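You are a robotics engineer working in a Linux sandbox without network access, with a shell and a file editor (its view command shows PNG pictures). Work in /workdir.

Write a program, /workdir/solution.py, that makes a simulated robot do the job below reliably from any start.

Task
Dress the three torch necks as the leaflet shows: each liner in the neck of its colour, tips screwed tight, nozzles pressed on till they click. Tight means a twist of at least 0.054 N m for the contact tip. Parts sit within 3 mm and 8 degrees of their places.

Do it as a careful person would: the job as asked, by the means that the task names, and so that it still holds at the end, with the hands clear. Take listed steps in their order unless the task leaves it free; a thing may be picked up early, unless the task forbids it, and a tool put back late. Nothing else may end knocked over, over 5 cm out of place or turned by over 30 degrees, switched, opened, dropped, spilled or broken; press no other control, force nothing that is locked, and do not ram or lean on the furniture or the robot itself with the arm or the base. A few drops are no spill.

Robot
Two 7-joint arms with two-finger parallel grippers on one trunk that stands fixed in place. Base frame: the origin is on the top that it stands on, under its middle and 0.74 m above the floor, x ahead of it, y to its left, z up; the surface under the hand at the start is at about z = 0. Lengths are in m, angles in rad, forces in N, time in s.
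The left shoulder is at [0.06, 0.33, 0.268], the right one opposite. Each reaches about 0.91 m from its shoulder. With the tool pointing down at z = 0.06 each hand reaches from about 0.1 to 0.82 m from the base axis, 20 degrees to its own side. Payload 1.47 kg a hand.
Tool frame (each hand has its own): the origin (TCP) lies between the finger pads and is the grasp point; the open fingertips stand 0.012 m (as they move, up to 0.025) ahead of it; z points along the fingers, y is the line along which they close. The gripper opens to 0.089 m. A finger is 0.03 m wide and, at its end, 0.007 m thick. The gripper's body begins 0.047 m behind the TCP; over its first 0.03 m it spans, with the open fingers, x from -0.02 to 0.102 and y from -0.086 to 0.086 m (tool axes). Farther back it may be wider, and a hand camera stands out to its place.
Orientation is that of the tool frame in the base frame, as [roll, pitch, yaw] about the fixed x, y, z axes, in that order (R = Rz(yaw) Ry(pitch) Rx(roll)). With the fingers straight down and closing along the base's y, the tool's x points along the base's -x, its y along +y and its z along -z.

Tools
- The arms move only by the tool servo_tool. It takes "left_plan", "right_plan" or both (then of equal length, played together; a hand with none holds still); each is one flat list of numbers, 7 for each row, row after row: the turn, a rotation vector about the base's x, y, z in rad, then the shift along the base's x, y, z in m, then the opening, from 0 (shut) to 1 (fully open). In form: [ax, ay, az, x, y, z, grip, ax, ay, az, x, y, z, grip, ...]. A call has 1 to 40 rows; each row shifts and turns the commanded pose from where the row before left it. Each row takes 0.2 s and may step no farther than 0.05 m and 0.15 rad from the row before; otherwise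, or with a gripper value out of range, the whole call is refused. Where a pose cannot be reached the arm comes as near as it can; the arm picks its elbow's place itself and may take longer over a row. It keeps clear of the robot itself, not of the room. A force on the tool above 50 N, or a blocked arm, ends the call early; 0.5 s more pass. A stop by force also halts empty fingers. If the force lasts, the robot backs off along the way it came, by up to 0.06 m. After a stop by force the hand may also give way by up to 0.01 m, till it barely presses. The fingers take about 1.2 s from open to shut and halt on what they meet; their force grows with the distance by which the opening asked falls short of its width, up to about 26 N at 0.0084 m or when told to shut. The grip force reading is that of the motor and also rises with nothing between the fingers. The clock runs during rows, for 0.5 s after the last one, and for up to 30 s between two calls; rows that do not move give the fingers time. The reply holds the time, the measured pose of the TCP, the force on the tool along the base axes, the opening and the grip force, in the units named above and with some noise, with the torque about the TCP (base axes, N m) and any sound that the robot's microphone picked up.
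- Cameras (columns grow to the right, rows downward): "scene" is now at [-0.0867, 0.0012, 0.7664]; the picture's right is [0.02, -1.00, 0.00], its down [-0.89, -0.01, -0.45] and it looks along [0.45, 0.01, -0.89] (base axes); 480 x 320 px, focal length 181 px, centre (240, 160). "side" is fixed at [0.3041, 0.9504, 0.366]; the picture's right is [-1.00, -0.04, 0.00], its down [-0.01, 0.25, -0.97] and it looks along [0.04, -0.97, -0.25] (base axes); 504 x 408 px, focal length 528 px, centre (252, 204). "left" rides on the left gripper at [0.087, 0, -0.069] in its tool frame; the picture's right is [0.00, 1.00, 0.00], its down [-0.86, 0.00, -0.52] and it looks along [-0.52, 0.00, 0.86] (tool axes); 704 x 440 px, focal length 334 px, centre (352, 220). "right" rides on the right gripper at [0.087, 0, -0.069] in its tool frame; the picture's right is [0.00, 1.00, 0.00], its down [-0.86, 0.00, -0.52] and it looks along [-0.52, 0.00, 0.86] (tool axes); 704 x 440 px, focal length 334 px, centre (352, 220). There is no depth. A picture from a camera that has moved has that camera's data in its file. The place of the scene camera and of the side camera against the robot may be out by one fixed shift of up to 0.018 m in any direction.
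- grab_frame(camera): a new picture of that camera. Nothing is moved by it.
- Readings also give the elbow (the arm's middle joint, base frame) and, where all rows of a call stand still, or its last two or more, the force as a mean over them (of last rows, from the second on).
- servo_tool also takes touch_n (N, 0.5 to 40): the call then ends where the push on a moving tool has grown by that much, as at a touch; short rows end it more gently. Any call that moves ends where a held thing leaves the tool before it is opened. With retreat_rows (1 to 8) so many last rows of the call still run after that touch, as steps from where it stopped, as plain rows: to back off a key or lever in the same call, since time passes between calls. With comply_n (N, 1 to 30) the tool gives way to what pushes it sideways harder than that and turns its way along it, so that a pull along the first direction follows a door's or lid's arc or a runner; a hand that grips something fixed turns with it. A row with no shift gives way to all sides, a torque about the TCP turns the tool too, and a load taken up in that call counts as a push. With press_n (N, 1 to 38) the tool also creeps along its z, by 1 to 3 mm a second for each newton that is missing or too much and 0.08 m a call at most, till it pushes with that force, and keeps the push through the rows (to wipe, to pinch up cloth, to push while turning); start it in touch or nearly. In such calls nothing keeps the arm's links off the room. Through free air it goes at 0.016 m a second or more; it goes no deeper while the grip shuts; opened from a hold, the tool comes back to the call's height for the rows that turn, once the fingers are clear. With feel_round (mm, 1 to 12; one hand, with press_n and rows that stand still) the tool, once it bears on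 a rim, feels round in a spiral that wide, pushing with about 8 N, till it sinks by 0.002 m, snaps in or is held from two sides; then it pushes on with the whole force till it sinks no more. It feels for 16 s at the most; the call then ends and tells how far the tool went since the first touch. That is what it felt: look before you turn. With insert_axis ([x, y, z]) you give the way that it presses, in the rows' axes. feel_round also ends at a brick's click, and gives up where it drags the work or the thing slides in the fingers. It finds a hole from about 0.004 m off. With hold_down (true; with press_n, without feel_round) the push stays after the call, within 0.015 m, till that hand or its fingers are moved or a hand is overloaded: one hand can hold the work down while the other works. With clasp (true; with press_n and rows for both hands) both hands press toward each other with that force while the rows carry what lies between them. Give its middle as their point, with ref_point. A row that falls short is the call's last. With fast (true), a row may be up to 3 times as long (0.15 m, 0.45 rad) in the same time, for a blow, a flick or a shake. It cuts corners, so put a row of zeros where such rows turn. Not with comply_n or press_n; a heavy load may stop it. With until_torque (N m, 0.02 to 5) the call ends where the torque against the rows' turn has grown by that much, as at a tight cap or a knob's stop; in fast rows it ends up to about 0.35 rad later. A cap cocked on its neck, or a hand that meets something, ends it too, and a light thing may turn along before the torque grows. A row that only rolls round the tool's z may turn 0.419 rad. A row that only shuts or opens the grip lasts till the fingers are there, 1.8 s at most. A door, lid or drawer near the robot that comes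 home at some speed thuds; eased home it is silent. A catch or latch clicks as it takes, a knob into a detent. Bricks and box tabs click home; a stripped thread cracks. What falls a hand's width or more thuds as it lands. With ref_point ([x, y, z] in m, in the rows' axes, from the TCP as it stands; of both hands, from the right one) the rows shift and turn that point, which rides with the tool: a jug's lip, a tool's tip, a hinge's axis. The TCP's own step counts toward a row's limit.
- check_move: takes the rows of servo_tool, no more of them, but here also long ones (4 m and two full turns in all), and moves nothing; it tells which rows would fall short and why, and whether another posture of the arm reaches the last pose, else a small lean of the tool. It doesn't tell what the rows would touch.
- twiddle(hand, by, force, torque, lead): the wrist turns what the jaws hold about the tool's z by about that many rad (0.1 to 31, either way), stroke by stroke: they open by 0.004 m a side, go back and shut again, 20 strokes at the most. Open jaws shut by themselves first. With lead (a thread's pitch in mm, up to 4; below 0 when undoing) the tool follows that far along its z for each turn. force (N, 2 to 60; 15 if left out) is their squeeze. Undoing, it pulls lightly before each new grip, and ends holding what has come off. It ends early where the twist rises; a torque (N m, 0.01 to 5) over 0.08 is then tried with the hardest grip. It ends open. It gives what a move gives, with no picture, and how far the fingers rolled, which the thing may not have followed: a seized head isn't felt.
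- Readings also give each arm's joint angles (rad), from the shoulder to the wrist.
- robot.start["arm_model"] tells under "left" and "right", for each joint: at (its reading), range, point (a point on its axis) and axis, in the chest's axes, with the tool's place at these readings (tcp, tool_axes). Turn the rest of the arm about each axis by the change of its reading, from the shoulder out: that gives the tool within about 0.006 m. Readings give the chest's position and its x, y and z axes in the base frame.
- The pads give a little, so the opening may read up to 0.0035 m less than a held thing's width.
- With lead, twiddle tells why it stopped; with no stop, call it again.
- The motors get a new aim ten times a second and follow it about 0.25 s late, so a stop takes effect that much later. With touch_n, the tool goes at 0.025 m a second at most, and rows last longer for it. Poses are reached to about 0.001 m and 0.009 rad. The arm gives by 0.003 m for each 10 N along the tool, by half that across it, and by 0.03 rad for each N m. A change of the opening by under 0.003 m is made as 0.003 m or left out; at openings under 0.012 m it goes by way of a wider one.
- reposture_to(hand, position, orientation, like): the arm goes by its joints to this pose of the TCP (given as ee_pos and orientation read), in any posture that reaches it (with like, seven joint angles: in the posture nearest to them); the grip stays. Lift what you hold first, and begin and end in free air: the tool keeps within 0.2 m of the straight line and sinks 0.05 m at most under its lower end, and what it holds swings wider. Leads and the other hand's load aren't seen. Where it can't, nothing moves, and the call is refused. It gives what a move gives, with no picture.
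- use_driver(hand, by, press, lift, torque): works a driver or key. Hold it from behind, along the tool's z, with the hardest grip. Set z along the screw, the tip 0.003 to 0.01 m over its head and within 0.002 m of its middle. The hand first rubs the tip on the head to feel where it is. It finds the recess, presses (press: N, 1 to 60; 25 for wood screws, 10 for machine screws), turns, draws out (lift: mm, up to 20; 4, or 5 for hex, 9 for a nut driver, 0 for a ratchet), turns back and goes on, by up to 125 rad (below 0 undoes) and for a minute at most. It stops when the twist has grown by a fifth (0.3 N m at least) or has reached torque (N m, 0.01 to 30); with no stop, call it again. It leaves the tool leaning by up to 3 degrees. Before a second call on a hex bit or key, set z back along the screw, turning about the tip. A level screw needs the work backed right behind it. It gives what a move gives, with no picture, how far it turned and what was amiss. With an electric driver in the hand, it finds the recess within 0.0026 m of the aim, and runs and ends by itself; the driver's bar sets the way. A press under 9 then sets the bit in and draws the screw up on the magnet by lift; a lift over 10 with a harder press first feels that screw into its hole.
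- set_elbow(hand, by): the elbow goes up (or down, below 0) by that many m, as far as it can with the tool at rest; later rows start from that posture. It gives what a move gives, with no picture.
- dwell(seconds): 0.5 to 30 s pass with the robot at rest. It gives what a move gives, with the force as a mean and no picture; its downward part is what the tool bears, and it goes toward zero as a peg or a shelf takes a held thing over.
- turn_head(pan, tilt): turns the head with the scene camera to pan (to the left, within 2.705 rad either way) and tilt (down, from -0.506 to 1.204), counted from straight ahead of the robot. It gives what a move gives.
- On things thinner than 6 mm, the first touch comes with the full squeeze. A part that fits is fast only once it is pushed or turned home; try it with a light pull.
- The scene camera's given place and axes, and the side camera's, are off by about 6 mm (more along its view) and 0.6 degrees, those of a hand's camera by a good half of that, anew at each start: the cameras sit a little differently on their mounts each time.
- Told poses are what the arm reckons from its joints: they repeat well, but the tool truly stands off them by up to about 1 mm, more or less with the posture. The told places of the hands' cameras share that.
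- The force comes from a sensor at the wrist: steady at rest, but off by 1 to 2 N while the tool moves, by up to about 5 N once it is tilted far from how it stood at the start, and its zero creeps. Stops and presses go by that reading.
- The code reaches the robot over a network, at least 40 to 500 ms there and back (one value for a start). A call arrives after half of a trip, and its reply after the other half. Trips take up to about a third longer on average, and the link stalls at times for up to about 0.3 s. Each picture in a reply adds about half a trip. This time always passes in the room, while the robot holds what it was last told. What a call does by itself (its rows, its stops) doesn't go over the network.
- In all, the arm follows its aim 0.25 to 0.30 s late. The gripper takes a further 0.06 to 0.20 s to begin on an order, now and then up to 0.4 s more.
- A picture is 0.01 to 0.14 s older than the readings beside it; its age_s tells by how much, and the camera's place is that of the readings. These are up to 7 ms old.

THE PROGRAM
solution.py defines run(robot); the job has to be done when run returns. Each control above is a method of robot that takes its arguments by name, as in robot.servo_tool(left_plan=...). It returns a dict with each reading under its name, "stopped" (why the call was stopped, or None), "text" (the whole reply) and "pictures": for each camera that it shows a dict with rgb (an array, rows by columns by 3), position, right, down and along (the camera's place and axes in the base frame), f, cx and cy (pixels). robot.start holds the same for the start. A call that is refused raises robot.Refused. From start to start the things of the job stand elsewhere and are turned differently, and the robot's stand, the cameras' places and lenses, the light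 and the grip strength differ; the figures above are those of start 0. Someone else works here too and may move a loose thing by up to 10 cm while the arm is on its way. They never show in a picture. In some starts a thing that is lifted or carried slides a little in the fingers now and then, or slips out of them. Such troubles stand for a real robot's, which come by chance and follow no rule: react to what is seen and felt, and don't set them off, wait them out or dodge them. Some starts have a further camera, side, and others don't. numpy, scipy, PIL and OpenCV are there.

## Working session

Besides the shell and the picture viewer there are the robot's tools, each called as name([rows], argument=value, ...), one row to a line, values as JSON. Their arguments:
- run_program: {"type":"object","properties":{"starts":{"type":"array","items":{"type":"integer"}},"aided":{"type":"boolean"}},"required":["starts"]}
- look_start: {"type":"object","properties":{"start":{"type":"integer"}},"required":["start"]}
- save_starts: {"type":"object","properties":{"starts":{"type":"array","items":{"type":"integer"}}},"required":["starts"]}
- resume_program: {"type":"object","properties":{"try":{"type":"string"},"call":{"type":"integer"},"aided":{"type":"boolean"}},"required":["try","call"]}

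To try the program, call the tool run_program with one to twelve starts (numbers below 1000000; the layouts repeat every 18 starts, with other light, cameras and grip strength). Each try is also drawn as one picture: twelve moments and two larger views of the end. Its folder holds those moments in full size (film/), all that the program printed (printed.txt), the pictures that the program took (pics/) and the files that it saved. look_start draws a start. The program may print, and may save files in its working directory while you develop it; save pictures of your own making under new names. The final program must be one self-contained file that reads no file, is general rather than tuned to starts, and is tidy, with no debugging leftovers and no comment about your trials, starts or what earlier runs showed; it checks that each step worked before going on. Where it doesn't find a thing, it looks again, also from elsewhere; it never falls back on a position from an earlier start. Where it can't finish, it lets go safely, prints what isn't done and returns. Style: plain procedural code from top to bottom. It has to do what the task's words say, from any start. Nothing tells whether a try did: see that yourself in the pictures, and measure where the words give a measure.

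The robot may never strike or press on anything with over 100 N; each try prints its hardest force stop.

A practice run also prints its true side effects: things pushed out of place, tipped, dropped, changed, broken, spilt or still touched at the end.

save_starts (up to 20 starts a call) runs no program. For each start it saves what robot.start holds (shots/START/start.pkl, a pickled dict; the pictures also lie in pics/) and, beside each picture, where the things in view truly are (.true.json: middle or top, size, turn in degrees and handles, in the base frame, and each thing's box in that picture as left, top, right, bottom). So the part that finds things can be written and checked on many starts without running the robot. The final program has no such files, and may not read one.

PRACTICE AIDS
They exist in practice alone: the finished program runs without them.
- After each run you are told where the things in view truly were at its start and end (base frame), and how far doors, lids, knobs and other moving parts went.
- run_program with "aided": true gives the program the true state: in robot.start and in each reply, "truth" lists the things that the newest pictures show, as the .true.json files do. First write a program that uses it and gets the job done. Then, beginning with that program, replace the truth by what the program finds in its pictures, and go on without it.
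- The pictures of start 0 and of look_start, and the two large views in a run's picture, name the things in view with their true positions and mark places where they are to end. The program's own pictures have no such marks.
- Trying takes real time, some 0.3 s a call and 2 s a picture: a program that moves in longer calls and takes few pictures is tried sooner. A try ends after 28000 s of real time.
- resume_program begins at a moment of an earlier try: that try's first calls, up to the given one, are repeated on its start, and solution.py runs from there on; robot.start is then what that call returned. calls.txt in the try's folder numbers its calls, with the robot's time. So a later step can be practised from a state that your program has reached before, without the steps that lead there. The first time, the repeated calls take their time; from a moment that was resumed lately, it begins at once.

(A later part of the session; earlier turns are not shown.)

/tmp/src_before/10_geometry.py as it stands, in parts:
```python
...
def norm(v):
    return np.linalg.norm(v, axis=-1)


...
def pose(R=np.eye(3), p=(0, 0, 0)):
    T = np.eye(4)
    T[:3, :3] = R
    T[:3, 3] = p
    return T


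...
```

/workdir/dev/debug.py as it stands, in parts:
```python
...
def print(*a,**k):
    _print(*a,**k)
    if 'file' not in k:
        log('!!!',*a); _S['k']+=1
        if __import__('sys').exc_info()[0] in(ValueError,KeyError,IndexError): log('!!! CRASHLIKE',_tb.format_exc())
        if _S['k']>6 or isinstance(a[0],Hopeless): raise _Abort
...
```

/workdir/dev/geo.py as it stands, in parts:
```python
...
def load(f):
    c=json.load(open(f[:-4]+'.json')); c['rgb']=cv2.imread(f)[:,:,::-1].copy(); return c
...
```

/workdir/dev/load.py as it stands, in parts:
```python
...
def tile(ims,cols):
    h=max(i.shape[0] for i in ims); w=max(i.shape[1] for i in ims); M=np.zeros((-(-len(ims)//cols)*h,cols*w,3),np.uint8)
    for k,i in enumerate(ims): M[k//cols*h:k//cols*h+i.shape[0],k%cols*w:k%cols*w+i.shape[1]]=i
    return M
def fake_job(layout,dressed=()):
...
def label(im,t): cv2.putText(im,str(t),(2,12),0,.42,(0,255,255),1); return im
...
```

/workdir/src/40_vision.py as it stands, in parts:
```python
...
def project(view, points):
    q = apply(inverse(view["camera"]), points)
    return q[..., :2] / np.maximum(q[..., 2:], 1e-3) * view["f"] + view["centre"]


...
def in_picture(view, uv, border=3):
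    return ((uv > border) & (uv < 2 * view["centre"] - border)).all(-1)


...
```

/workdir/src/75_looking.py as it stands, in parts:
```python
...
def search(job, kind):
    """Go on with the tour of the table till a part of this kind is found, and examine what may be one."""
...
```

run_program(starts=[116,117,118,119,120,121,122,123,124,125,126,127])

```text
start 116: the program ran to its end; ended at 1558 s after 830 calls; force stops 0; side effects: none; picture: runs/039_start116/film.png
truly, at the start (base frame, m): blue wire liner middle [0.405, 0.2, 0.029], turned -90.0 degrees; insulator ring middle [0.449, 0.082, 0.006], turned 118.0 degrees; gas diffuser middle [0.262, -0.127, 0.007], turned -179.0 degrees; red wire liner middle [0.405, 0.15, 0.029], turned -90.0 degrees; insulator ring middle [0.223, -0.09, 0.006], turned 11.0 degrees; gas diffuser middle [0.26, 0.289, 0.007], turned -36.0 degrees; yellow wire liner middle [0.405, 0.25, 0.029], turned -90.0 degrees; insulator ring middle [0.323, 0.258, 0.006], turned -80.0 degrees; gas diffuser middle [0.553, 0.333, 0.007], turned -10.0 degrees; contact tip middle [0.341, -0.236, 0.006], turned 55.0 degrees; plated nozzle middle [0.458, -0.089, 0.013], turned 84.0 degrees; contact tip middle [0.297, -0.41, 0.006], turned -28.0 degrees; plated nozzle middle [0.43, -0.311, 0.013], turned 85.0 degrees; contact tip middle [0.265, -0.022, 0.006], turned 178.0 degrees; plated nozzle middle [0.172, -0.287, 0.013], turned -32.0 degrees; leaflet middle [0.621, -0.052, 0.133], turned -82.0 degrees
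truly, at the end (base frame, m): insulator ring middle [0.34, -0.049, 0.098], turned 110.0 degrees; gas diffuser middle [0.34, 0.035, 0.111], turned 176.0 degrees; insulator ring middle [0.34, 0.035, 0.098], turned 25.0 degrees; gas diffuser middle [0.34, -0.05, 0.111], turned 122.0 degrees; insulator ring middle [0.341, -0.135, 0.098], turned -114.0 degrees; gas diffuser middle [0.34, -0.135, 0.111], turned 131.0 degrees; contact tip middle [0.34, 0.035, 0.137], turned 110.0 degrees; plated nozzle middle [0.338, -0.135, 0.132], turned 87.0 degrees; contact tip middle [0.34, -0.135, 0.137], turned -56.0 degrees; plated nozzle middle [0.34, 0.035, 0.131], turned -78.0 degrees; contact tip middle [0.34, -0.05, 0.137], turned -114.0 degrees; plated nozzle middle [0.34, -0.05, 0.131], turned -64.0 degrees
the fingers missed the nozzle; trying again
All three necks are dressed.

start 117: the program ran to its end; ended at 1640 s after 769 calls; force stops 0; side effects: none; picture: runs/039_start117/film.png
truly, at the start (base frame, m): blue wire liner middle [0.405, 0.2, 0.029], turned -90.0 degrees; insulator ring middle [0.459, 0.074, 0.006], turned -49.0 degrees; gas diffuser middle [0.433, 0.006, 0.007], turned -79.0 degrees; red wire liner middle [0.405, 0.15, 0.029], turned -90.0 degrees; insulator ring middle [0.496, 0.314, 0.006], turned -64.0 degrees; gas diffuser middle [0.342, 0.24, 0.007], turned 115.0 degrees; yellow wire liner middle [0.405, 0.25, 0.029], turned -90.0 degrees; insulator ring middle [0.303, 0.379, 0.006], turned -98.0 degrees; gas diffuser middle [0.34, 0.133, 0.007], turned -133.0 degrees; contact tip middle [0.193, -0.337, 0.006], turned 70.0 degrees; plated nozzle middle [0.381, -0.496, 0.013], turned -165.0 degrees; contact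 tip middle [0.434, -0.241, 0.006], turned -28.0 degrees; plated nozzle middle [0.224, -0.012, 0.013], turned 87.0 degrees; contact tip middle [0.273, -0.032, 0.006], turned -20.0 degrees; plated nozzle middle [0.305, -0.317, 0.013], turned -34.0 degrees; leaflet middle [0.626, -0.075, 0.133], turned -90.0 degrees
truly, at the end (base frame, m): blue wire liner middle [0.34, 0.035, 0.117], turned 101.0 degrees; insulator ring middle [0.34, -0.05, 0.098], turned -86.0 degrees; gas diffuser middle [0.34, -0.135, 0.111], turned 94.0 degrees; red wire liner middle [0.34, -0.05, 0.117], turned -116.0 degrees; insulator ring middle [0.34, 0.035, 0.098], turned -110.0 degrees; gas diffuser middle [0.34, -0.05, 0.111], turned 76.0 degrees; yellow wire liner middle [0.34, -0.135, 0.117], turned -141.0 degrees; insulator ring middle [0.34, -0.135, 0.098], turned -164.0 degrees; gas diffuser middle [0.34, 0.035, 0.111], turned -142.0 degrees; contact tip middle [0.34, -0.135, 0.137], turned 31.0 degrees; plated nozzle middle [0.34, -0.135, 0.131], turned -87.0 degrees; contact tip middle [0.34, 0.035, 0.137], turned 102.0 degrees; plated nozzle middle [0.34, 0.035, 0.132], turned 79.0 degrees; contact tip middle [0.34, -0.05, 0.137], turned 107.0 degrees; plated nozzle middle [0.34, -0.051, 0.131], turned -85.0 degrees
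All three necks are dressed.

start 118: the program ran to its end; ended at 1544 s after 738 calls; force stops 0; side effects: none; picture: runs/039_start118/film.png
truly, at the start (base frame, m): blue wire liner middle [0.405, 0.3, 0.029], turned -90.0 degrees; insulator ring middle [0.251, -0.083, 0.006], turned -68.0 degrees; gas diffuser middle [0.232, 0.229, 0.007], turned 29.0 degrees; red wire liner middle [0.405, 0.25, 0.029], turned -90.0 degrees; insulator ring middle [0.35, 0.244, 0.006], turned 5.0 degrees; gas diffuser middle [0.318, 0.319, 0.007], turned -165.0 degrees; yellow wire liner middle [0.405, 0.35, 0.029], turned -90.0 degrees; insulator ring middle [0.261, 0.347, 0.006], turned -41.0 degrees; gas diffuser middle [0.453, 0.207, 0.007], turned -146.0 degrees; contact tip middle [0.453, -0.005, 0.006], turned -49.0 degrees; plated nozzle middle [0.365, -0.125, 0.013], turned 21.0 degrees; contact tip middle [0.266, 0.127, 0.006], turned 119.0 degrees; plated nozzle middle [0.283, -0.022, 0.013], turned 141.0 degrees; contact tip middle [0.242, -0.177, 0.006], turned -38.0 degrees; plated nozzle middle [0.33, -0.344, 0.013], turned 139.0 degrees; leaflet middle [0.596, -0.087, 0.133], turned -90.0 degrees
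truly, at the end (base frame, m): blue wire liner middle [0.34, 0.135, 0.117], turned 100.0 degrees; insulator ring middle [0.34, 0.135, 0.098], turned -75.0 degrees; gas diffuser middle [0.34, -0.035, 0.111], turned 18.0 degrees; red wire liner middle [0.34, 0.05, 0.117], turned -111.0 degrees; insulator ring middle [0.34, 0.05, 0.098], turned -19.0 degrees; gas diffuser middle [0.34, 0.05, 0.111], turned 11.0 degrees; yellow wire liner middle [0.34, -0.035, 0.117], turned -133.0 degrees; insulator ring middle [0.34, -0.035, 0.098], turned -82.0 degrees; gas diffuser middle [0.34, 0.135, 0.111], turned -156.0 degrees; contact tip middle [0.34, 0.05, 0.137], turned -86.0 degrees; plated nozzle middle [0.34, 0.135, 0.131], turned -100.0 degrees; contact tip middle [0.34, -0.035, 0.137], turned -104.0 degrees; plated nozzle middle [0.34, -0.035, 0.131], turned 147.0 degrees; contact tip middle [0.34, 0.135, 0.137], turned -97.0 degrees; plated nozzle middle [0.34, 0.05, 0.131], turned 101.0 degrees
All three necks are dressed.

start 119: the program ran to its end; ended at 1914 s after 847 calls; force stops 0; side effects: none; picture: runs/039_start119/film.png
truly, at the start (base frame, m): blue wire liner middle [0.355, 0.15, 0.029], turned -90.0 degrees; insulator ring middle [0.225, -0.1, 0.006], turned 30.0 degrees; gas diffuser middle [0.371, -0.035, 0.007], turned -62.0 degrees; red wire liner middle [0.355, 0.1, 0.029], turned -90.0 degrees; insulator ring middle [0.253, 0.148, 0.006], turned -92.0 degrees; gas diffuser middle [0.213, -0.02, 0.007], turned 180.0 degrees; yellow wire liner middle [0.355, 0.2, 0.029], turned -90.0 degrees; insulator ring middle [0.146, 0.122, 0.006], turned 11.0 degrees; gas diffuser middle [0.297, 0.257, 0.007], turned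 -144.0 degrees; contact tip middle [0.371, 0.036, 0.006], turned -77.0 degrees; plated nozzle middle [0.023, -0.245, 0.013], turned 156.0 degrees; contact tip middle [0.343, -0.302, 0.006], turned 20.0 degrees; plated nozzle middle [0.215, -0.275, 0.013], turned -42.0 degrees; contact tip middle [0.206, -0.489, 0.006], turned 121.0 degrees; plated nozzle middle [0.211, -0.193, 0.013], turned -158.0 degrees; leaflet middle [0.545, -0.024, 0.133], turned -76.0 degrees
truly, at the end (base frame, m): insulator ring middle [0.29, -0.185, 0.098], turned 21.0 degrees; gas diffuser middle [0.29, -0.185, 0.111], turned 109.0 degrees; insulator ring middle [0.29, -0.014, 0.098], turned 31.0 degrees; gas diffuser middle [0.29, -0.1, 0.111], turned -171.0 degrees; insulator ring middle [0.29, -0.099, 0.098], turned -14.0 degrees; gas diffuser middle [0.29, -0.015, 0.111], turned -3.0 degrees; contact tip middle [0.29, -0.1, 0.137], turned 130.0 degrees; plated nozzle middle [0.29, -0.185, 0.131], turned -119.0 degrees; contact tip middle [0.29, -0.015, 0.137], turned -101.0 degrees; plated nozzle middle [0.292, -0.1, 0.132], turned -73.0 degrees; contact tip middle [0.29, -0.185, 0.137], turned -141.0 degrees; plated nozzle middle [0.29, -0.015, 0.131], turned -110.0 degrees
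the tip isn't as it was seen before; trying again
the tip left the fingers; trying again
the nozzle isn't as it was seen before; trying again
the left arm didn't keep to its way; trying again
All three necks are dressed.

start 120: the program ran to its end; ended at 1385 s after 801 calls; force stops 0; side effects: none; picture: runs/039_start120/film.png
truly, at the start (base frame, m): blue wire liner middle [0.405, 0.2, 0.029], turned -90.0 degrees; insulator ring middle [0.26, 0.32, 0.006], turned 167.0 degrees; gas diffuser middle [0.434, 0.304, 0.007], turned 118.0 degrees; red wire liner middle [0.405, 0.15, 0.029], turned -90.0 degrees; insulator ring middle [0.483, 0.273, 0.006], turned -75.0 degrees; gas diffuser middle [0.457, -0.105, 0.007], turned -70.0 degrees; yellow wire liner middle [0.405, 0.25, 0.029], turned -90.0 degrees; insulator ring middle [0.445, 0.068, 0.006], turned -165.0 degrees; gas diffuser middle [0.294, -0.015, 0.007], turned 66.0 degrees; contact tip middle [0.217, -0.152, 0.006], turned -91.0 degrees; plated nozzle middle [0.229, -0.258, 0.013], turned 143.0 degrees; contact tip middle [0.436, -0.367, 0.006], turned 69.0 degrees; plated nozzle middle [0.2, -0.078, 0.013], turned -165.0 degrees; contact tip middle [0.447, -0.153, 0.006], turned -121.0 degrees; plated nozzle middle [0.356, -0.245, 0.013], turned 12.0 degrees; leaflet middle [0.616, -0.042, 0.133], turned -100.0 degrees
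truly, at the end (base frame, m): blue wire liner middle [0.34, 0.035, 0.117], turned 101.0 degrees; insulator ring middle [0.34, -0.135, 0.098], turned -12.0 degrees; gas diffuser middle [0.34, 0.035, 0.111], turned -99.0 degrees; insulator ring middle [0.34, -0.05, 0.098], turned -128.0 degrees; gas diffuser middle [0.34, -0.135, 0.111], turned 128.0 degrees; yellow wire liner middle [0.34, -0.135, 0.117], turned -143.0 degrees; insulator ring middle [0.34, 0.035, 0.098], turned 156.0 degrees; gas diffuser middle [0.34, -0.05, 0.111], turned 59.0 degrees; contact tip middle [0.34, -0.05, 0.137], turned -74.0 degrees; plated nozzle middle [0.34, -0.134, 0.131], turned 70.0 degrees; contact tip middle [0.34, -0.135, 0.137], turned -73.0 degrees; plated nozzle middle [0.339, -0.049, 0.131], turned 79.0 degrees; contact tip middle [0.34, 0.035, 0.137], turned -83.0 degrees; plated nozzle middle [0.34, 0.036, 0.131], turned 84.0 degrees
the fingers missed the diffuser; trying again
All three necks are dressed.

start 121: the program ran to its end; ended at 1353 s after 763 calls; force stops 0; side effects: none; picture: runs/039_start121/film.png
truly, at the start (base frame, m): blue wire liner middle [0.355, 0.2, 0.029], turned -90.0 degrees; insulator ring middle [0.422, 0.161, 0.006], turned -129.0 degrees; gas diffuser middle [0.09, 0.004, 0.007], turned 157.0 degrees; red wire liner middle [0.355, 0.15, 0.029], turned -90.0 degrees; insulator ring middle [0.536, 0.247, 0.006], turned 33.0 degrees; gas diffuser middle [0.329, 0.379, 0.007], turned 10.0 degrees; yellow wire liner middle [0.355, 0.25, 0.029], turned -90.0 degrees; insulator ring middle [0.146, 0.029, 0.006], turned -73.0 degrees; gas diffuser middle [0.228, 0.104, 0.007], turned -4.0 degrees; contact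 tip middle [0.166, -0.075, 0.006], turned -20.0 degrees; plated nozzle middle [0.252, -0.029, 0.013], turned -91.0 degrees; plated nozzle middle [0.414, -0.451, 0.013], turned 40.0 degrees; contact tip middle [0.062, -0.146, 0.006], turned 30.0 degrees; plated nozzle middle [0.196, -0.16, 0.013], turned -10.0 degrees; leaflet middle [0.577, -0.089, 0.133], turned -90.0 degrees
truly, at the end (base frame, m): blue wire liner middle [0.29, 0.035, 0.117], turned 99.0 degrees; insulator ring middle [0.29, 0.035, 0.098], turned -157.0 degrees; gas diffuser middle [0.29, -0.135, 0.111], turned -60.0 degrees; red wire liner middle [0.29, -0.05, 0.117], turned 78.0 degrees; insulator ring middle [0.29, -0.135, 0.098], turned -8.0 degrees; gas diffuser middle [0.29, -0.05, 0.111], turned 151.0 degrees; yellow wire liner middle [0.29, -0.135, 0.117], turned -138.0 degrees; insulator ring middle [0.29, -0.05, 0.098], turned -56.0 degrees; gas diffuser middle [0.29, 0.035, 0.111], turned 154.0 degrees; contact tip middle [0.29, 0.035, 0.137], turned -102.0 degrees; plated nozzle middle [0.29, -0.135, 0.131], turned 60.0 degrees; contact tip middle [0.29, -0.135, 0.137], turned -118.0 degrees; plated nozzle middle [0.29, -0.05, 0.131], turned 102.0 degrees; contact tip middle [0.29, -0.05, 0.137], turned -95.0 degrees; plated nozzle middle [0.29, 0.035, 0.131], turned -93.0 degrees
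the red liner left the fingers; trying again
All three necks are dressed.

start 122: the program ran to its end; ended at 1443 s after 731 calls; force stops 0; side effects: none; picture: runs/039_start122/film.png
truly, at the start (base frame, m): blue wire liner middle [0.355, 0.2, 0.029], turned -90.0 degrees; insulator ring middle [0.389, -0.184, 0.006], turned -63.0 degrees; gas diffuser middle [0.067, 0.128, 0.007], turned 63.0 degrees; red wire liner middle [0.355, 0.15, 0.029], turned -90.0 degrees; insulator ring middle [0.395, -0.128, 0.006], turned -123.0 degrees; gas diffuser middle [0.14, 0.063, 0.007], turned 136.0 degrees; yellow wire liner middle [0.355, 0.25, 0.029], turned -90.0 degrees; insulator ring middle [0.209, 0.233, 0.006], turned 178.0 degrees; gas diffuser middle [0.221, 0.276, 0.007], turned 67.0 degrees; contact tip middle [0.257, 0.144, 0.006], turned 53.0 degrees; plated nozzle middle [0.161, -0.016, 0.013], turned 127.0 degrees; contact tip middle [0.38, -0.259, 0.006], turned -180.0 degrees; plated nozzle middle [0.368, -0.065, 0.013], turned -81.0 degrees; contact tip middle [0.321, -0.285, 0.006], turned 99.0 degrees; plated nozzle middle [0.414, -0.405, 0.013], turned -178.0 degrees; leaflet middle [0.569, -0.001, 0.133], turned -100.0 degrees
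truly, at the end (base frame, m): blue wire liner middle [0.29, 0.035, 0.117], turned 97.0 degrees; insulator ring middle [0.29, 0.035, 0.098], turned 140.0 degrees; gas diffuser middle [0.29, -0.05, 0.111], turned 22.0 degrees; red wire liner middle [0.29, -0.05, 0.117], turned -105.0 degrees; insulator ring middle [0.29, -0.049, 0.098], turned -75.0 degrees; gas diffuser middle [0.29, 0.035, 0.111], turned 142.0 degrees; yellow wire liner middle [0.29, -0.135, 0.117], turned -140.0 degrees; insulator ring middle [0.29, -0.135, 0.098], turned -83.0 degrees; gas diffuser middle [0.29, -0.135, 0.111], turned -120.0 degrees; contact tip middle [0.29, -0.05, 0.137], turned -91.0 degrees; plated nozzle middle [0.289, 0.036, 0.131], turned -95.0 degrees; contact tip middle [0.29, 0.035, 0.137], turned 103.0 degrees; plated nozzle middle [0.29, -0.135, 0.131], turned 117.0 degrees; contact tip middle [0.29, -0.135, 0.137], turned 104.0 degrees; plated nozzle middle [0.29, -0.05, 0.131], turned 100.0 degrees
All three necks are dressed.

start 123: the program ran to its end; ended at 1398 s after 772 calls; force stops 0; side effects: none; picture: runs/039_start123/film.png
truly, at the start (base frame, m): blue wire liner middle [0.405, 0.1, 0.029], turned -90.0 degrees; insulator ring middle [0.095, 0.123, 0.006], turned -145.0 degrees; gas diffuser middle [0.213, -0.137, 0.007], turned 89.0 degrees; red wire liner middle [0.405, 0.05, 0.029], turned -90.0 degrees; insulator ring middle [0.341, 0.051, 0.006], turned -69.0 degrees; gas diffuser middle [0.443, -0.139, 0.007], turned -109.0 degrees; yellow wire liner middle [0.405, 0.15, 0.029], turned -90.0 degrees; insulator ring middle [0.264, -0.155, 0.006], turned 50.0 degrees; gas diffuser middle [0.352, 0.201, 0.007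], turned -155.0 degrees; contact tip middle [0.181, -0.241, 0.006], turned 168.0 degrees; plated nozzle middle [0.258, -0.406, 0.013], turned 16.0 degrees; contact tip middle [0.194, -0.188, 0.006], turned 33.0 degrees; plated nozzle middle [0.156, -0.108, 0.013], turned 49.0 degrees; contact tip middle [0.329, -0.355, 0.006], turned 17.0 degrees; plated nozzle middle [0.403, -0.52, 0.013], turned 0.0 degrees; leaflet middle [0.617, -0.212, 0.133], turned -99.0 degrees
truly, at the end (base frame, m): insulator ring middle [0.34, -0.15, 0.098], turned -21.0 degrees; gas diffuser middle [0.34, -0.15, 0.111], turned 50.0 degrees; red wire liner middle [0.34, -0.15, 0.117], turned -101.0 degrees; insulator ring middle [0.34, -0.065, 0.098], turned -74.0 degrees; gas diffuser middle [0.34, -0.235, 0.111], turned 64.0 degrees; insulator ring middle [0.34, -0.235, 0.098], turned 26.0 degrees; gas diffuser middle [0.34, -0.065, 0.111], turned 1.0 degrees; contact tip middle [0.34, -0.235, 0.137], turned 41.0 degrees; plated nozzle middle [0.34, -0.235, 0.131], turned -96.0 degrees; contact tip middle [0.34, -0.15, 0.137], turned 68.0 degrees; plated nozzle middle [0.34, -0.064, 0.131], turned 76.0 degrees; contact tip middle [0.34, -0.065, 0.137], turned 101.0 degrees; plated nozzle middle [0.34, -0.151, 0.131], turned 95.0 degrees
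All three necks are dressed.

start 124: the program ran to its end; ended at 1376 s after 745 calls; force stops 0; side effects: none; picture: runs/039_start124/film.png
truly, at the start (base frame, m): blue wire liner middle [0.405, 0.3, 0.029], turned -90.0 degrees; insulator ring middle [0.448, 0.096, 0.006], turned -17.0 degrees; gas diffuser middle [0.451, -0.04, 0.007], turned 136.0 degrees; red wire liner middle [0.405, 0.25, 0.029], turned -90.0 degrees; insulator ring middle [0.21, 0.054, 0.006], turned 165.0 degrees; gas diffuser middle [0.394, 0.473, 0.007], turned -123.0 degrees; yellow wire liner middle [0.405, 0.35, 0.029], turned -90.0 degrees; insulator ring middle [0.348, 0.273, 0.006], turned -52.0 degrees; gas diffuser middle [0.129, 0.222, 0.007], turned -42.0 degrees; contact tip middle [0.283, -0.05, 0.006], turned 32.0 degrees; plated nozzle middle [0.192, -0.017, 0.013], turned -32.0 degrees; contact tip middle [0.42, -0.188, 0.006], turned 98.0 degrees; plated nozzle middle [0.18, -0.271, 0.013], turned -130.0 degrees; contact tip middle [0.412, -0.285, 0.006], turned -115.0 degrees; plated nozzle middle [0.325, -0.147, 0.013], turned -6.0 degrees; leaflet middle [0.633, 0.027, 0.133], turned -92.0 degrees
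truly, at the end (base frame, m): insulator ring middle [0.34, -0.035, 0.098], turned -131.0 degrees; gas diffuser middle [0.34, 0.051, 0.111], turned -30.0 degrees; insulator ring middle [0.34, 0.05, 0.098], turned -170.0 degrees; insulator ring middle [0.34, 0.135, 0.098], turned -72.0 degrees; gas diffuser middle [0.34, -0.035, 0.111], turned -173.0 degrees; contact tip middle [0.34, -0.035, 0.137], turned 128.0 degrees; plated nozzle middle [0.339, 0.051, 0.131], turned 94.0 degrees; contact tip middle [0.34, 0.05, 0.137], turned 106.0 degrees; plated nozzle middle [0.34, -0.035, 0.131], turned 11.0 degrees; contact tip middle [0.34, 0.135, 0.137], turned 109.0 degrees; plated nozzle middle [0.34, 0.135, 0.131], turned -96.0 degrees
the nozzle left the fingers; trying again
the nozzle isn't to be seen on the yellow neck
All three necks are dressed.

start 125: the program ran to its end; ended at 1394 s after 725 calls; force stops 0; side effects: none; picture: runs/039_start125/film.png
truly, at the start (base frame, m): blue wire liner middle [0.405, 0.1, 0.029], turned -90.0 degrees; insulator ring middle [0.173, -0.159, 0.006], turned 128.0 degrees; gas diffuser middle [0.164, -0.241, 0.007], turned -92.0 degrees; red wire liner middle [0.405, 0.05, 0.029], turned -90.0 degrees; insulator ring middle [0.341, 0.086, 0.006], turned -53.0 degrees; gas diffuser middle [0.397, 0.26, 0.007], turned 0.0 degrees; yellow wire liner middle [0.405, 0.15, 0.029], turned -90.0 degrees; insulator ring middle [0.339, 0.133, 0.006], turned 121.0 degrees; gas diffuser middle [0.179, -0.203, 0.007], turned 168.0 degrees; contact tip middle [0.263, -0.092, 0.006], turned 123.0 degrees; plated nozzle middle [0.216, -0.389, 0.013], turned -17.0 degrees; contact tip middle [0.25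, -0.514, 0.006], turned -45.0 degrees; plated nozzle middle [0.458, -0.058, 0.013], turned 134.0 degrees; contact tip middle [0.468, -0.384, 0.006], turned 26.0 degrees; plated nozzle middle [0.444, -0.303, 0.013], turned 93.0 degrees; leaflet middle [0.615, -0.119, 0.133], turned -93.0 degrees
truly, at the end (base frame, m): blue wire liner middle [0.34, -0.065, 0.117], turned 130.0 degrees; insulator ring middle [0.34, -0.235, 0.098], turned 48.0 degrees; gas diffuser middle [0.34, -0.235, 0.111], turned 16.0 degrees; red wire liner middle [0.34, -0.149, 0.117], turned -107.0 degrees; insulator ring middle [0.34, -0.065, 0.098], turned -124.0 degrees; gas diffuser middle [0.34, -0.065, 0.111], turned -53.0 degrees; yellow wire liner middle [0.34, -0.235, 0.117], turned -128.0 degrees; insulator ring middle [0.34, -0.15, 0.098], turned 102.0 degrees; gas diffuser middle [0.34, -0.15, 0.111], turned -68.0 degrees; contact tip middle [0.34, -0.065, 0.137], turned 89.0 degrees; plated nozzle middle [0.34, -0.235, 0.132], turned 63.0 degrees; contact tip middle [0.34, -0.235, 0.137], turned 97.0 degrees; plated nozzle middle [0.34, -0.15, 0.131], turned 100.0 degrees; contact tip middle [0.34, -0.15, 0.137], turned 91.0 degrees; plated nozzle middle [0.339, -0.066, 0.131], turned 89.0 degrees
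All three necks are dressed.

start 126: the program ran to its end; ended at 1427 s after 745 calls; force stops 0; side effects: none; picture: runs/039_start126/film.png
truly, at the start (base frame, m): blue wire liner middle [0.405, 0.3, 0.029], turned -90.0 degrees; insulator ring middle [0.471, -0.028, 0.006], turned 171.0 degrees; gas diffuser middle [0.512, 0.34, 0.007], turned 4.0 degrees; red wire liner middle [0.405, 0.25, 0.029], turned -90.0 degrees; insulator ring middle [0.235, 0.213, 0.006], turned 19.0 degrees; gas diffuser middle [0.465, 0.307, 0.007], turned 158.0 degrees; yellow wire liner middle [0.405, 0.35, 0.029], turned -90.0 degrees; insulator ring middle [0.254, 0.375, 0.006], turned 44.0 degrees; gas diffuser middle [0.474, 0.145, 0.007], turned 175.0 degrees; contact tip middle [0.183, 0.0, 0.006], turned -104.0 degrees; plated nozzle middle [0.361, -0.248, 0.013], turned 172.0 degrees; contact tip middle [0.261, -0.163, 0.006], turned 114.0 degrees; plated nozzle middle [0.109, -0.22, 0.013], turned -59.0 degrees; contact tip middle [0.18, -0.356, 0.006], turned -160.0 degrees; plated nozzle middle [0.293, 0.012, 0.013], turned 71.0 degrees; leaflet middle [0.614, 0.065, 0.133], turned -87.0 degrees
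truly, at the end (base frame, m): insulator ring middle [0.34, 0.135, 0.098], turned 166.0 degrees; gas diffuser middle [0.34, -0.035, 0.111], turned -54.0 degrees; red wire liner middle [0.339, 0.05, 0.117], turned -116.0 degrees; insulator ring middle [0.34, 0.05, 0.098], turned 175.0 degrees; gas diffuser middle [0.34, 0.05, 0.111], turned 116.0 degrees; insulator ring middle [0.341, -0.035, 0.098], turned -145.0 degrees; gas diffuser middle [0.34, 0.135, 0.111], turned 150.0 degrees; contact tip middle [0.34, 0.05, 0.137], turned 99.0 degrees; plated nozzle middle [0.34, 0.135, 0.131], turned 93.0 degrees; contact tip middle [0.34, 0.135, 0.137], turned -88.0 degrees; plated nozzle middle [0.34, 0.051, 0.132], turned 82.0 degrees; contact tip middle [0.34, -0.035, 0.137], turned 108.0 degrees; plated nozzle middle [0.34, -0.035, 0.131], turned 105.0 degrees
All three necks are dressed.

start 127: the program ran to its end; ended at 1723 s after 838 calls; force stops 0; side effects: none; picture: runs/039_start127/film.png
truly, at the start (base frame, m): blue wire liner middle [0.305, 0.15, 0.029], turned -90.0 degrees; insulator ring middle [0.399, 0.249, 0.006], turned -96.0 degrees; gas diffuser middle [0.128, 0.197, 0.007], turned -66.0 degrees; red wire liner middle [0.305, 0.1, 0.029], turned -90.0 degrees; insulator ring middle [0.253, 0.199, 0.006], turned 57.0 degrees; gas diffuser middle [0.321, -0.117, 0.007], turned -143.0 degrees; yellow wire liner middle [0.305, 0.2, 0.029], turned -90.0 degrees; insulator ring middle [0.035, -0.106, 0.006], turned 149.0 degrees; gas diffuser middle [0.138, -0.031, 0.007], turned 3.0 degrees; contact tip middle [0.332, -0.397, 0.006], turned 102.0 degrees; plated nozzle middle [0.227, -0.305, 0.013], turned -169.0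 degrees; contact tip middle [0.32, -0.311, 0.006], turned 142.0 degrees; plated nozzle middle [0.354, -0.224, 0.013], turned -179.0 degrees; contact tip middle [0.237, -0.36, 0.006], turned -123.0 degrees; plated nozzle middle [0.152, -0.303, 0.013], turned -91.0 degrees; leaflet middle [0.478, -0.127, 0.133], turned -86.0 degrees
truly, at the end (base frame, m): blue wire liner middle [0.24, -0.015, 0.117], turned 126.0 degrees; insulator ring middle [0.24, -0.015, 0.098], turned -118.0 degrees; gas diffuser middle [0.24, -0.1, 0.111], turned 106.0 degrees; red wire liner middle [0.24, -0.1, 0.117], turned -103.0 degrees; insulator ring middle [0.24, -0.1, 0.098], turned -144.0 degrees; gas diffuser middle [0.24, -0.184, 0.111], turned -154.0 degrees; yellow wire liner middle [0.24, -0.185, 0.117], turned -155.0 degrees; insulator ring middle [0.24, -0.185, 0.098], turned -6.0 degrees; gas diffuser middle [0.24, -0.015, 0.111], turned -7.0 degrees; contact tip middle [0.24, -0.1, 0.137], turned 93.0 degrees; plated nozzle middle [0.24, -0.099, 0.131], turned -165.0 degrees; contact tip middle [0.24, -0.015, 0.137], turned 103.0 degrees; plated nozzle middle [0.24, -0.015, 0.131], turned 106.0 degrees; contact tip middle [0.24, -0.185, 0.137], turned -56.0 degrees; plated nozzle middle [0.24, -0.185, 0.131], turned 70.0 degrees
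the tip left the fingers; trying again
All three necks are dressed.
```

View /workdir/runs/039_start124/film.png

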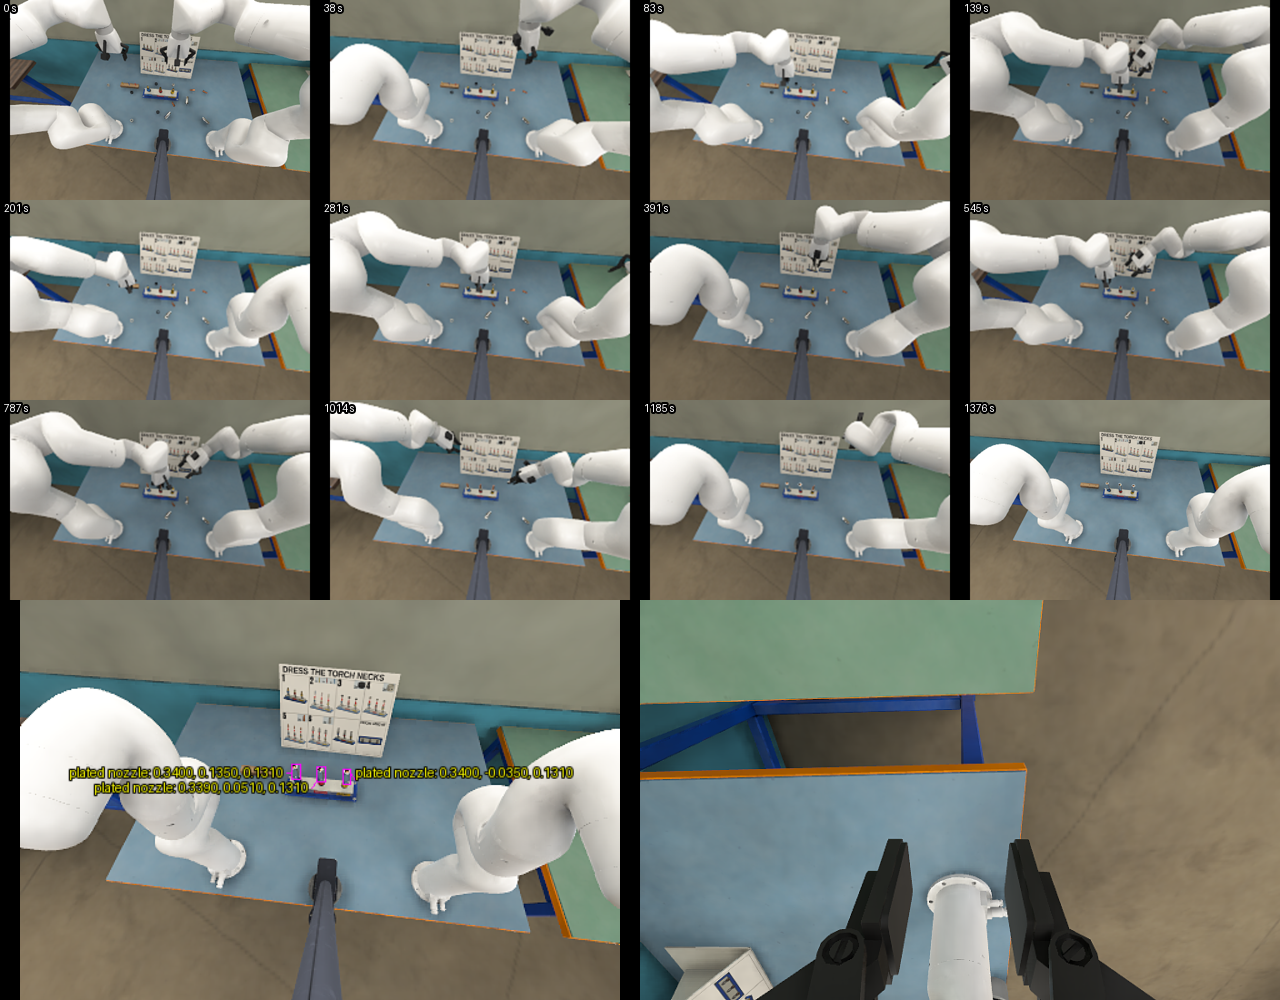

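```bash
cd /workdir; cp solution.py dev/solution_039.py; ls runs/039_start116 runs/039_start116/film; ls runs/039_start116/pics | tail -8; head -c 1500 runs/039_start116/calls.txt; grep -c . runs/039_start116/calls.txt; grep -i "twiddle" runs/039_start116/calls.txt | cut -c1-300
```

```text
runs/039_start116:
calls.txt
film
film.png
pics
printed.txt
solution.py

runs/039_start116/film:
00_0s.png
01_40s.png
02_92s.png
03_134s.png
04_210s.png
05_293s.png
06_450s.png
07_670s.png
08_901s.png
09_1094s.png
10_1346s.png
11_1558s.png
874_left.json
874_left.png
875_right.json
875_right.png
882_left.json
882_left.png
883_right.json
883_right.png
1 2.7 s reposture_to
2 4.6 s reposture_to
3 7.2 s reposture_to
4 9.6 s reposture_to
5 11.9 s reposture_to
6 12.1 s grab_frame
7 15.2 s reposture_to
8 16.9 s servo_tool
9 17.1 s grab_frame
10 19.3 s reposture_to
11 20.7 s servo_tool
12 20.9 s grab_frame
13 23.0 s reposture_to
14 24.8 s reposture_to
15 26.8 s servo_tool
16 27.0 s grab_frame
17 30.2 s reposture_to
18 31.8 s reposture_to
19 34.5 s reposture_to
20 36.3 s reposture_to
21 36.5 s grab_frame
22 39.6 s reposture_to
23 42.1 s servo_tool
24 42.3 s grab_frame
25 44.6 s reposture_to
26 45.9 s servo_tool
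27 46.1 s grab_frame
28 48.2 s reposture_to
29 50.1 s reposture_to
30 52.0 s servo_tool
31 52.2 s grab_frame
32 62.5 s reposture_to
33 64.9 s reposture_to
34 67.6 s servo_tool
35 69.4 s reposture_to
36 71.7 s reposture_to
37 73.3 s reposture_to
38 75.1 s reposture_to
39 75.3 s grab_frame
40 76.7 s servo_tool
41 76.9 s check_move
42 79.4 s servo_tool
43 81.0 s servo_tool
44 82.5 s servo_tool
45 84.0 s servo_tool
46 85.7 s reposture_to
47 89.2 s reposture_to
48 92.2 s reposture_to
49 93.8 s reposture_to
50 96.2 s reposture_to
51 96.4 s grab_frame
52 96.8 s grab_frame
53 97.3 s check_move
54 98.8 s servo_tool
55 99.0 s grab_frame
56 99.4 s grab_frame
57 99.9 s check_move
58 100.8 s servo_tool
59 105.9 s servo_tool
60 107.2 s servo_tool
61 108.8 s servo_tool
62 109.0 s grab_frame
63 109.3 s grab_frame
64 111.9 s reposture_to
65 114.5 s reposture_to
66 115.9 s servo_tool
67 117.4 s reposture_to
68 118.6 s reposture_to
69 118.8 s830
378 669.8 s twiddle
449 855.0 s twiddle
531 1034.3 s twiddle
532 1058.1 s twiddle
```

```bash
cd /workdir && cat > dev/proof.py <<'EOF'
exec(open('/workdir/dev/load.py').read())
ims=[]
for d in sorted(glob.glob(f'/workdir/runs/{sys.argv[1]}_*')):
    s=int(d.split('start')[-1]); job=fake_job(s%18); N=np.array(list(job['necks'].values()))
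    calls=[l.split() for l in open(d+'/calls.txt')]; first=next((int(c[0]) for c in calls if c[3]=='twiddle'),len(calls))
    n=sum(c[3]=='grab_frame' for c in calls[:first])
    fs=sorted([f for f in glob.glob(d+'/pics/*.png') if not os.path.basename(f).startswith('000')],key=lambda f:int(os.path.basename(f).split('_')[0]))
    best=[]
    for k in range(max(0,n-14),n):
        p=json.load(open(fs[k][:-3]+'json')); p=p.get('camera',p) if isinstance(p.get('camera'),dict) else p
        v={'camera':pose(np.array([p['right'],p['down'],p['along']]).T,p['position']),'f':p['f'],'centre':np.array([p['cx'],p['cy']])}
        P=np.vstack([N+.075*Z,N+.15*Z]); uv=project(v,P)
        if in_picture(v,uv,5).all(): best.append((min(norm(uv[:3]-uv[3:]).min(),norm(uv[0]-uv[1]),norm(uv[1]-uv[2])),k,uv))
    if not best: print('none',s); continue
    _,k,uv=max(best,key=lambda b:b[0]); im=cv2.imread(fs[k]); c=(uv.min(0)+uv.max(0))/2; w=max((uv.max(0)-uv.min(0))*[1,1.5])/2+25
    M=np.array([[-210/w,0,210+c[0]*210/w],[0,-210/w,140+c[1]*210/w]]); ims.append(label(cv2.warpAffine(im,M,(420,280),flags=cv2.INTER_CUBIC),s))
cv2.imwrite('/workdir/v/a.png',tile(ims,3))
EOF
head -c 400 runs/039_start116/pics/874_left.json; echo; OMP_NUM_THREADS=1 python3 dev/proof.py 039
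python3 - <<'EOF'
import re,glob,collections
W=[]
for f in sorted(glob.glob('/workdir/runs/0[23][0-9]_*/log.txt')):
    L=open(f).read().split('=====')
    for seg in L[1:]:
        if seg.split()[0]!='nozzle': continue
        ls=[l for l in seg.split('\n') if l.startswith('   lift')]
        m=ls and re.search(r'lift (\S+) \| truth d=\[([^\]]*)\] tilt (\S+)',ls[-1])
        if m and 'snap' in seg: W.append((float(m.group(3)),f[14:27],m.group(1),m.group(2),len(ls)))
print(len(W),sorted(collections.Counter(w[0] for w in W).items()))
for w in sorted(W)[-10:]: print(w)
EOF
```

```text
{"position": [0.551, -0.0771, 0.2316], "right": [0.2594, -0.9658, -0.0004], "down": [-0.2874, -0.0776, 0.9547], "along": [-0.922, -0.2475, -0.2977], "f": 333.6, "cx": 352.0, "cy": 220.0, "age_s": 0.027}
177 [(0.0, 42), (1.0, 83), (2.0, 32), (3.0, 12), (4.0, 2), (5.0, 4), (6.0, 2)]
(3.0, '038_start111/', '0.2', '-1.5 -1.5  0. ', 2)
(3.0, '038_start113/', '1.8', ' 0.3 -1.4  1. ', 3)
(4.0, '026_start79/l', '0.4', '-1.5  0.6  1. ', 4)
(4.0, '028_start89/l', '0.0', '1.3 1.4 1. ', 4)
(5.0, '024_start58/l', '0.1', ' 0.5 -2.7  1. ', 2)
(5.0, '028_start88/l', '1.4', ' 2.5 -2.2  1. ', 1)
(5.0, '028_start89/l', '1.6', ' 0.3 -2.   1. ', 2)
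(5.0, '035_start82/l', '0.3', '-3.5 -1.   1. ', 2)
(6.0, '028_start88/l', '1.0', '0.6 0.8 1. ', 1)
(6.0, '038_start104/', '1.9', '0.8 1.6 1. ', 2)
```

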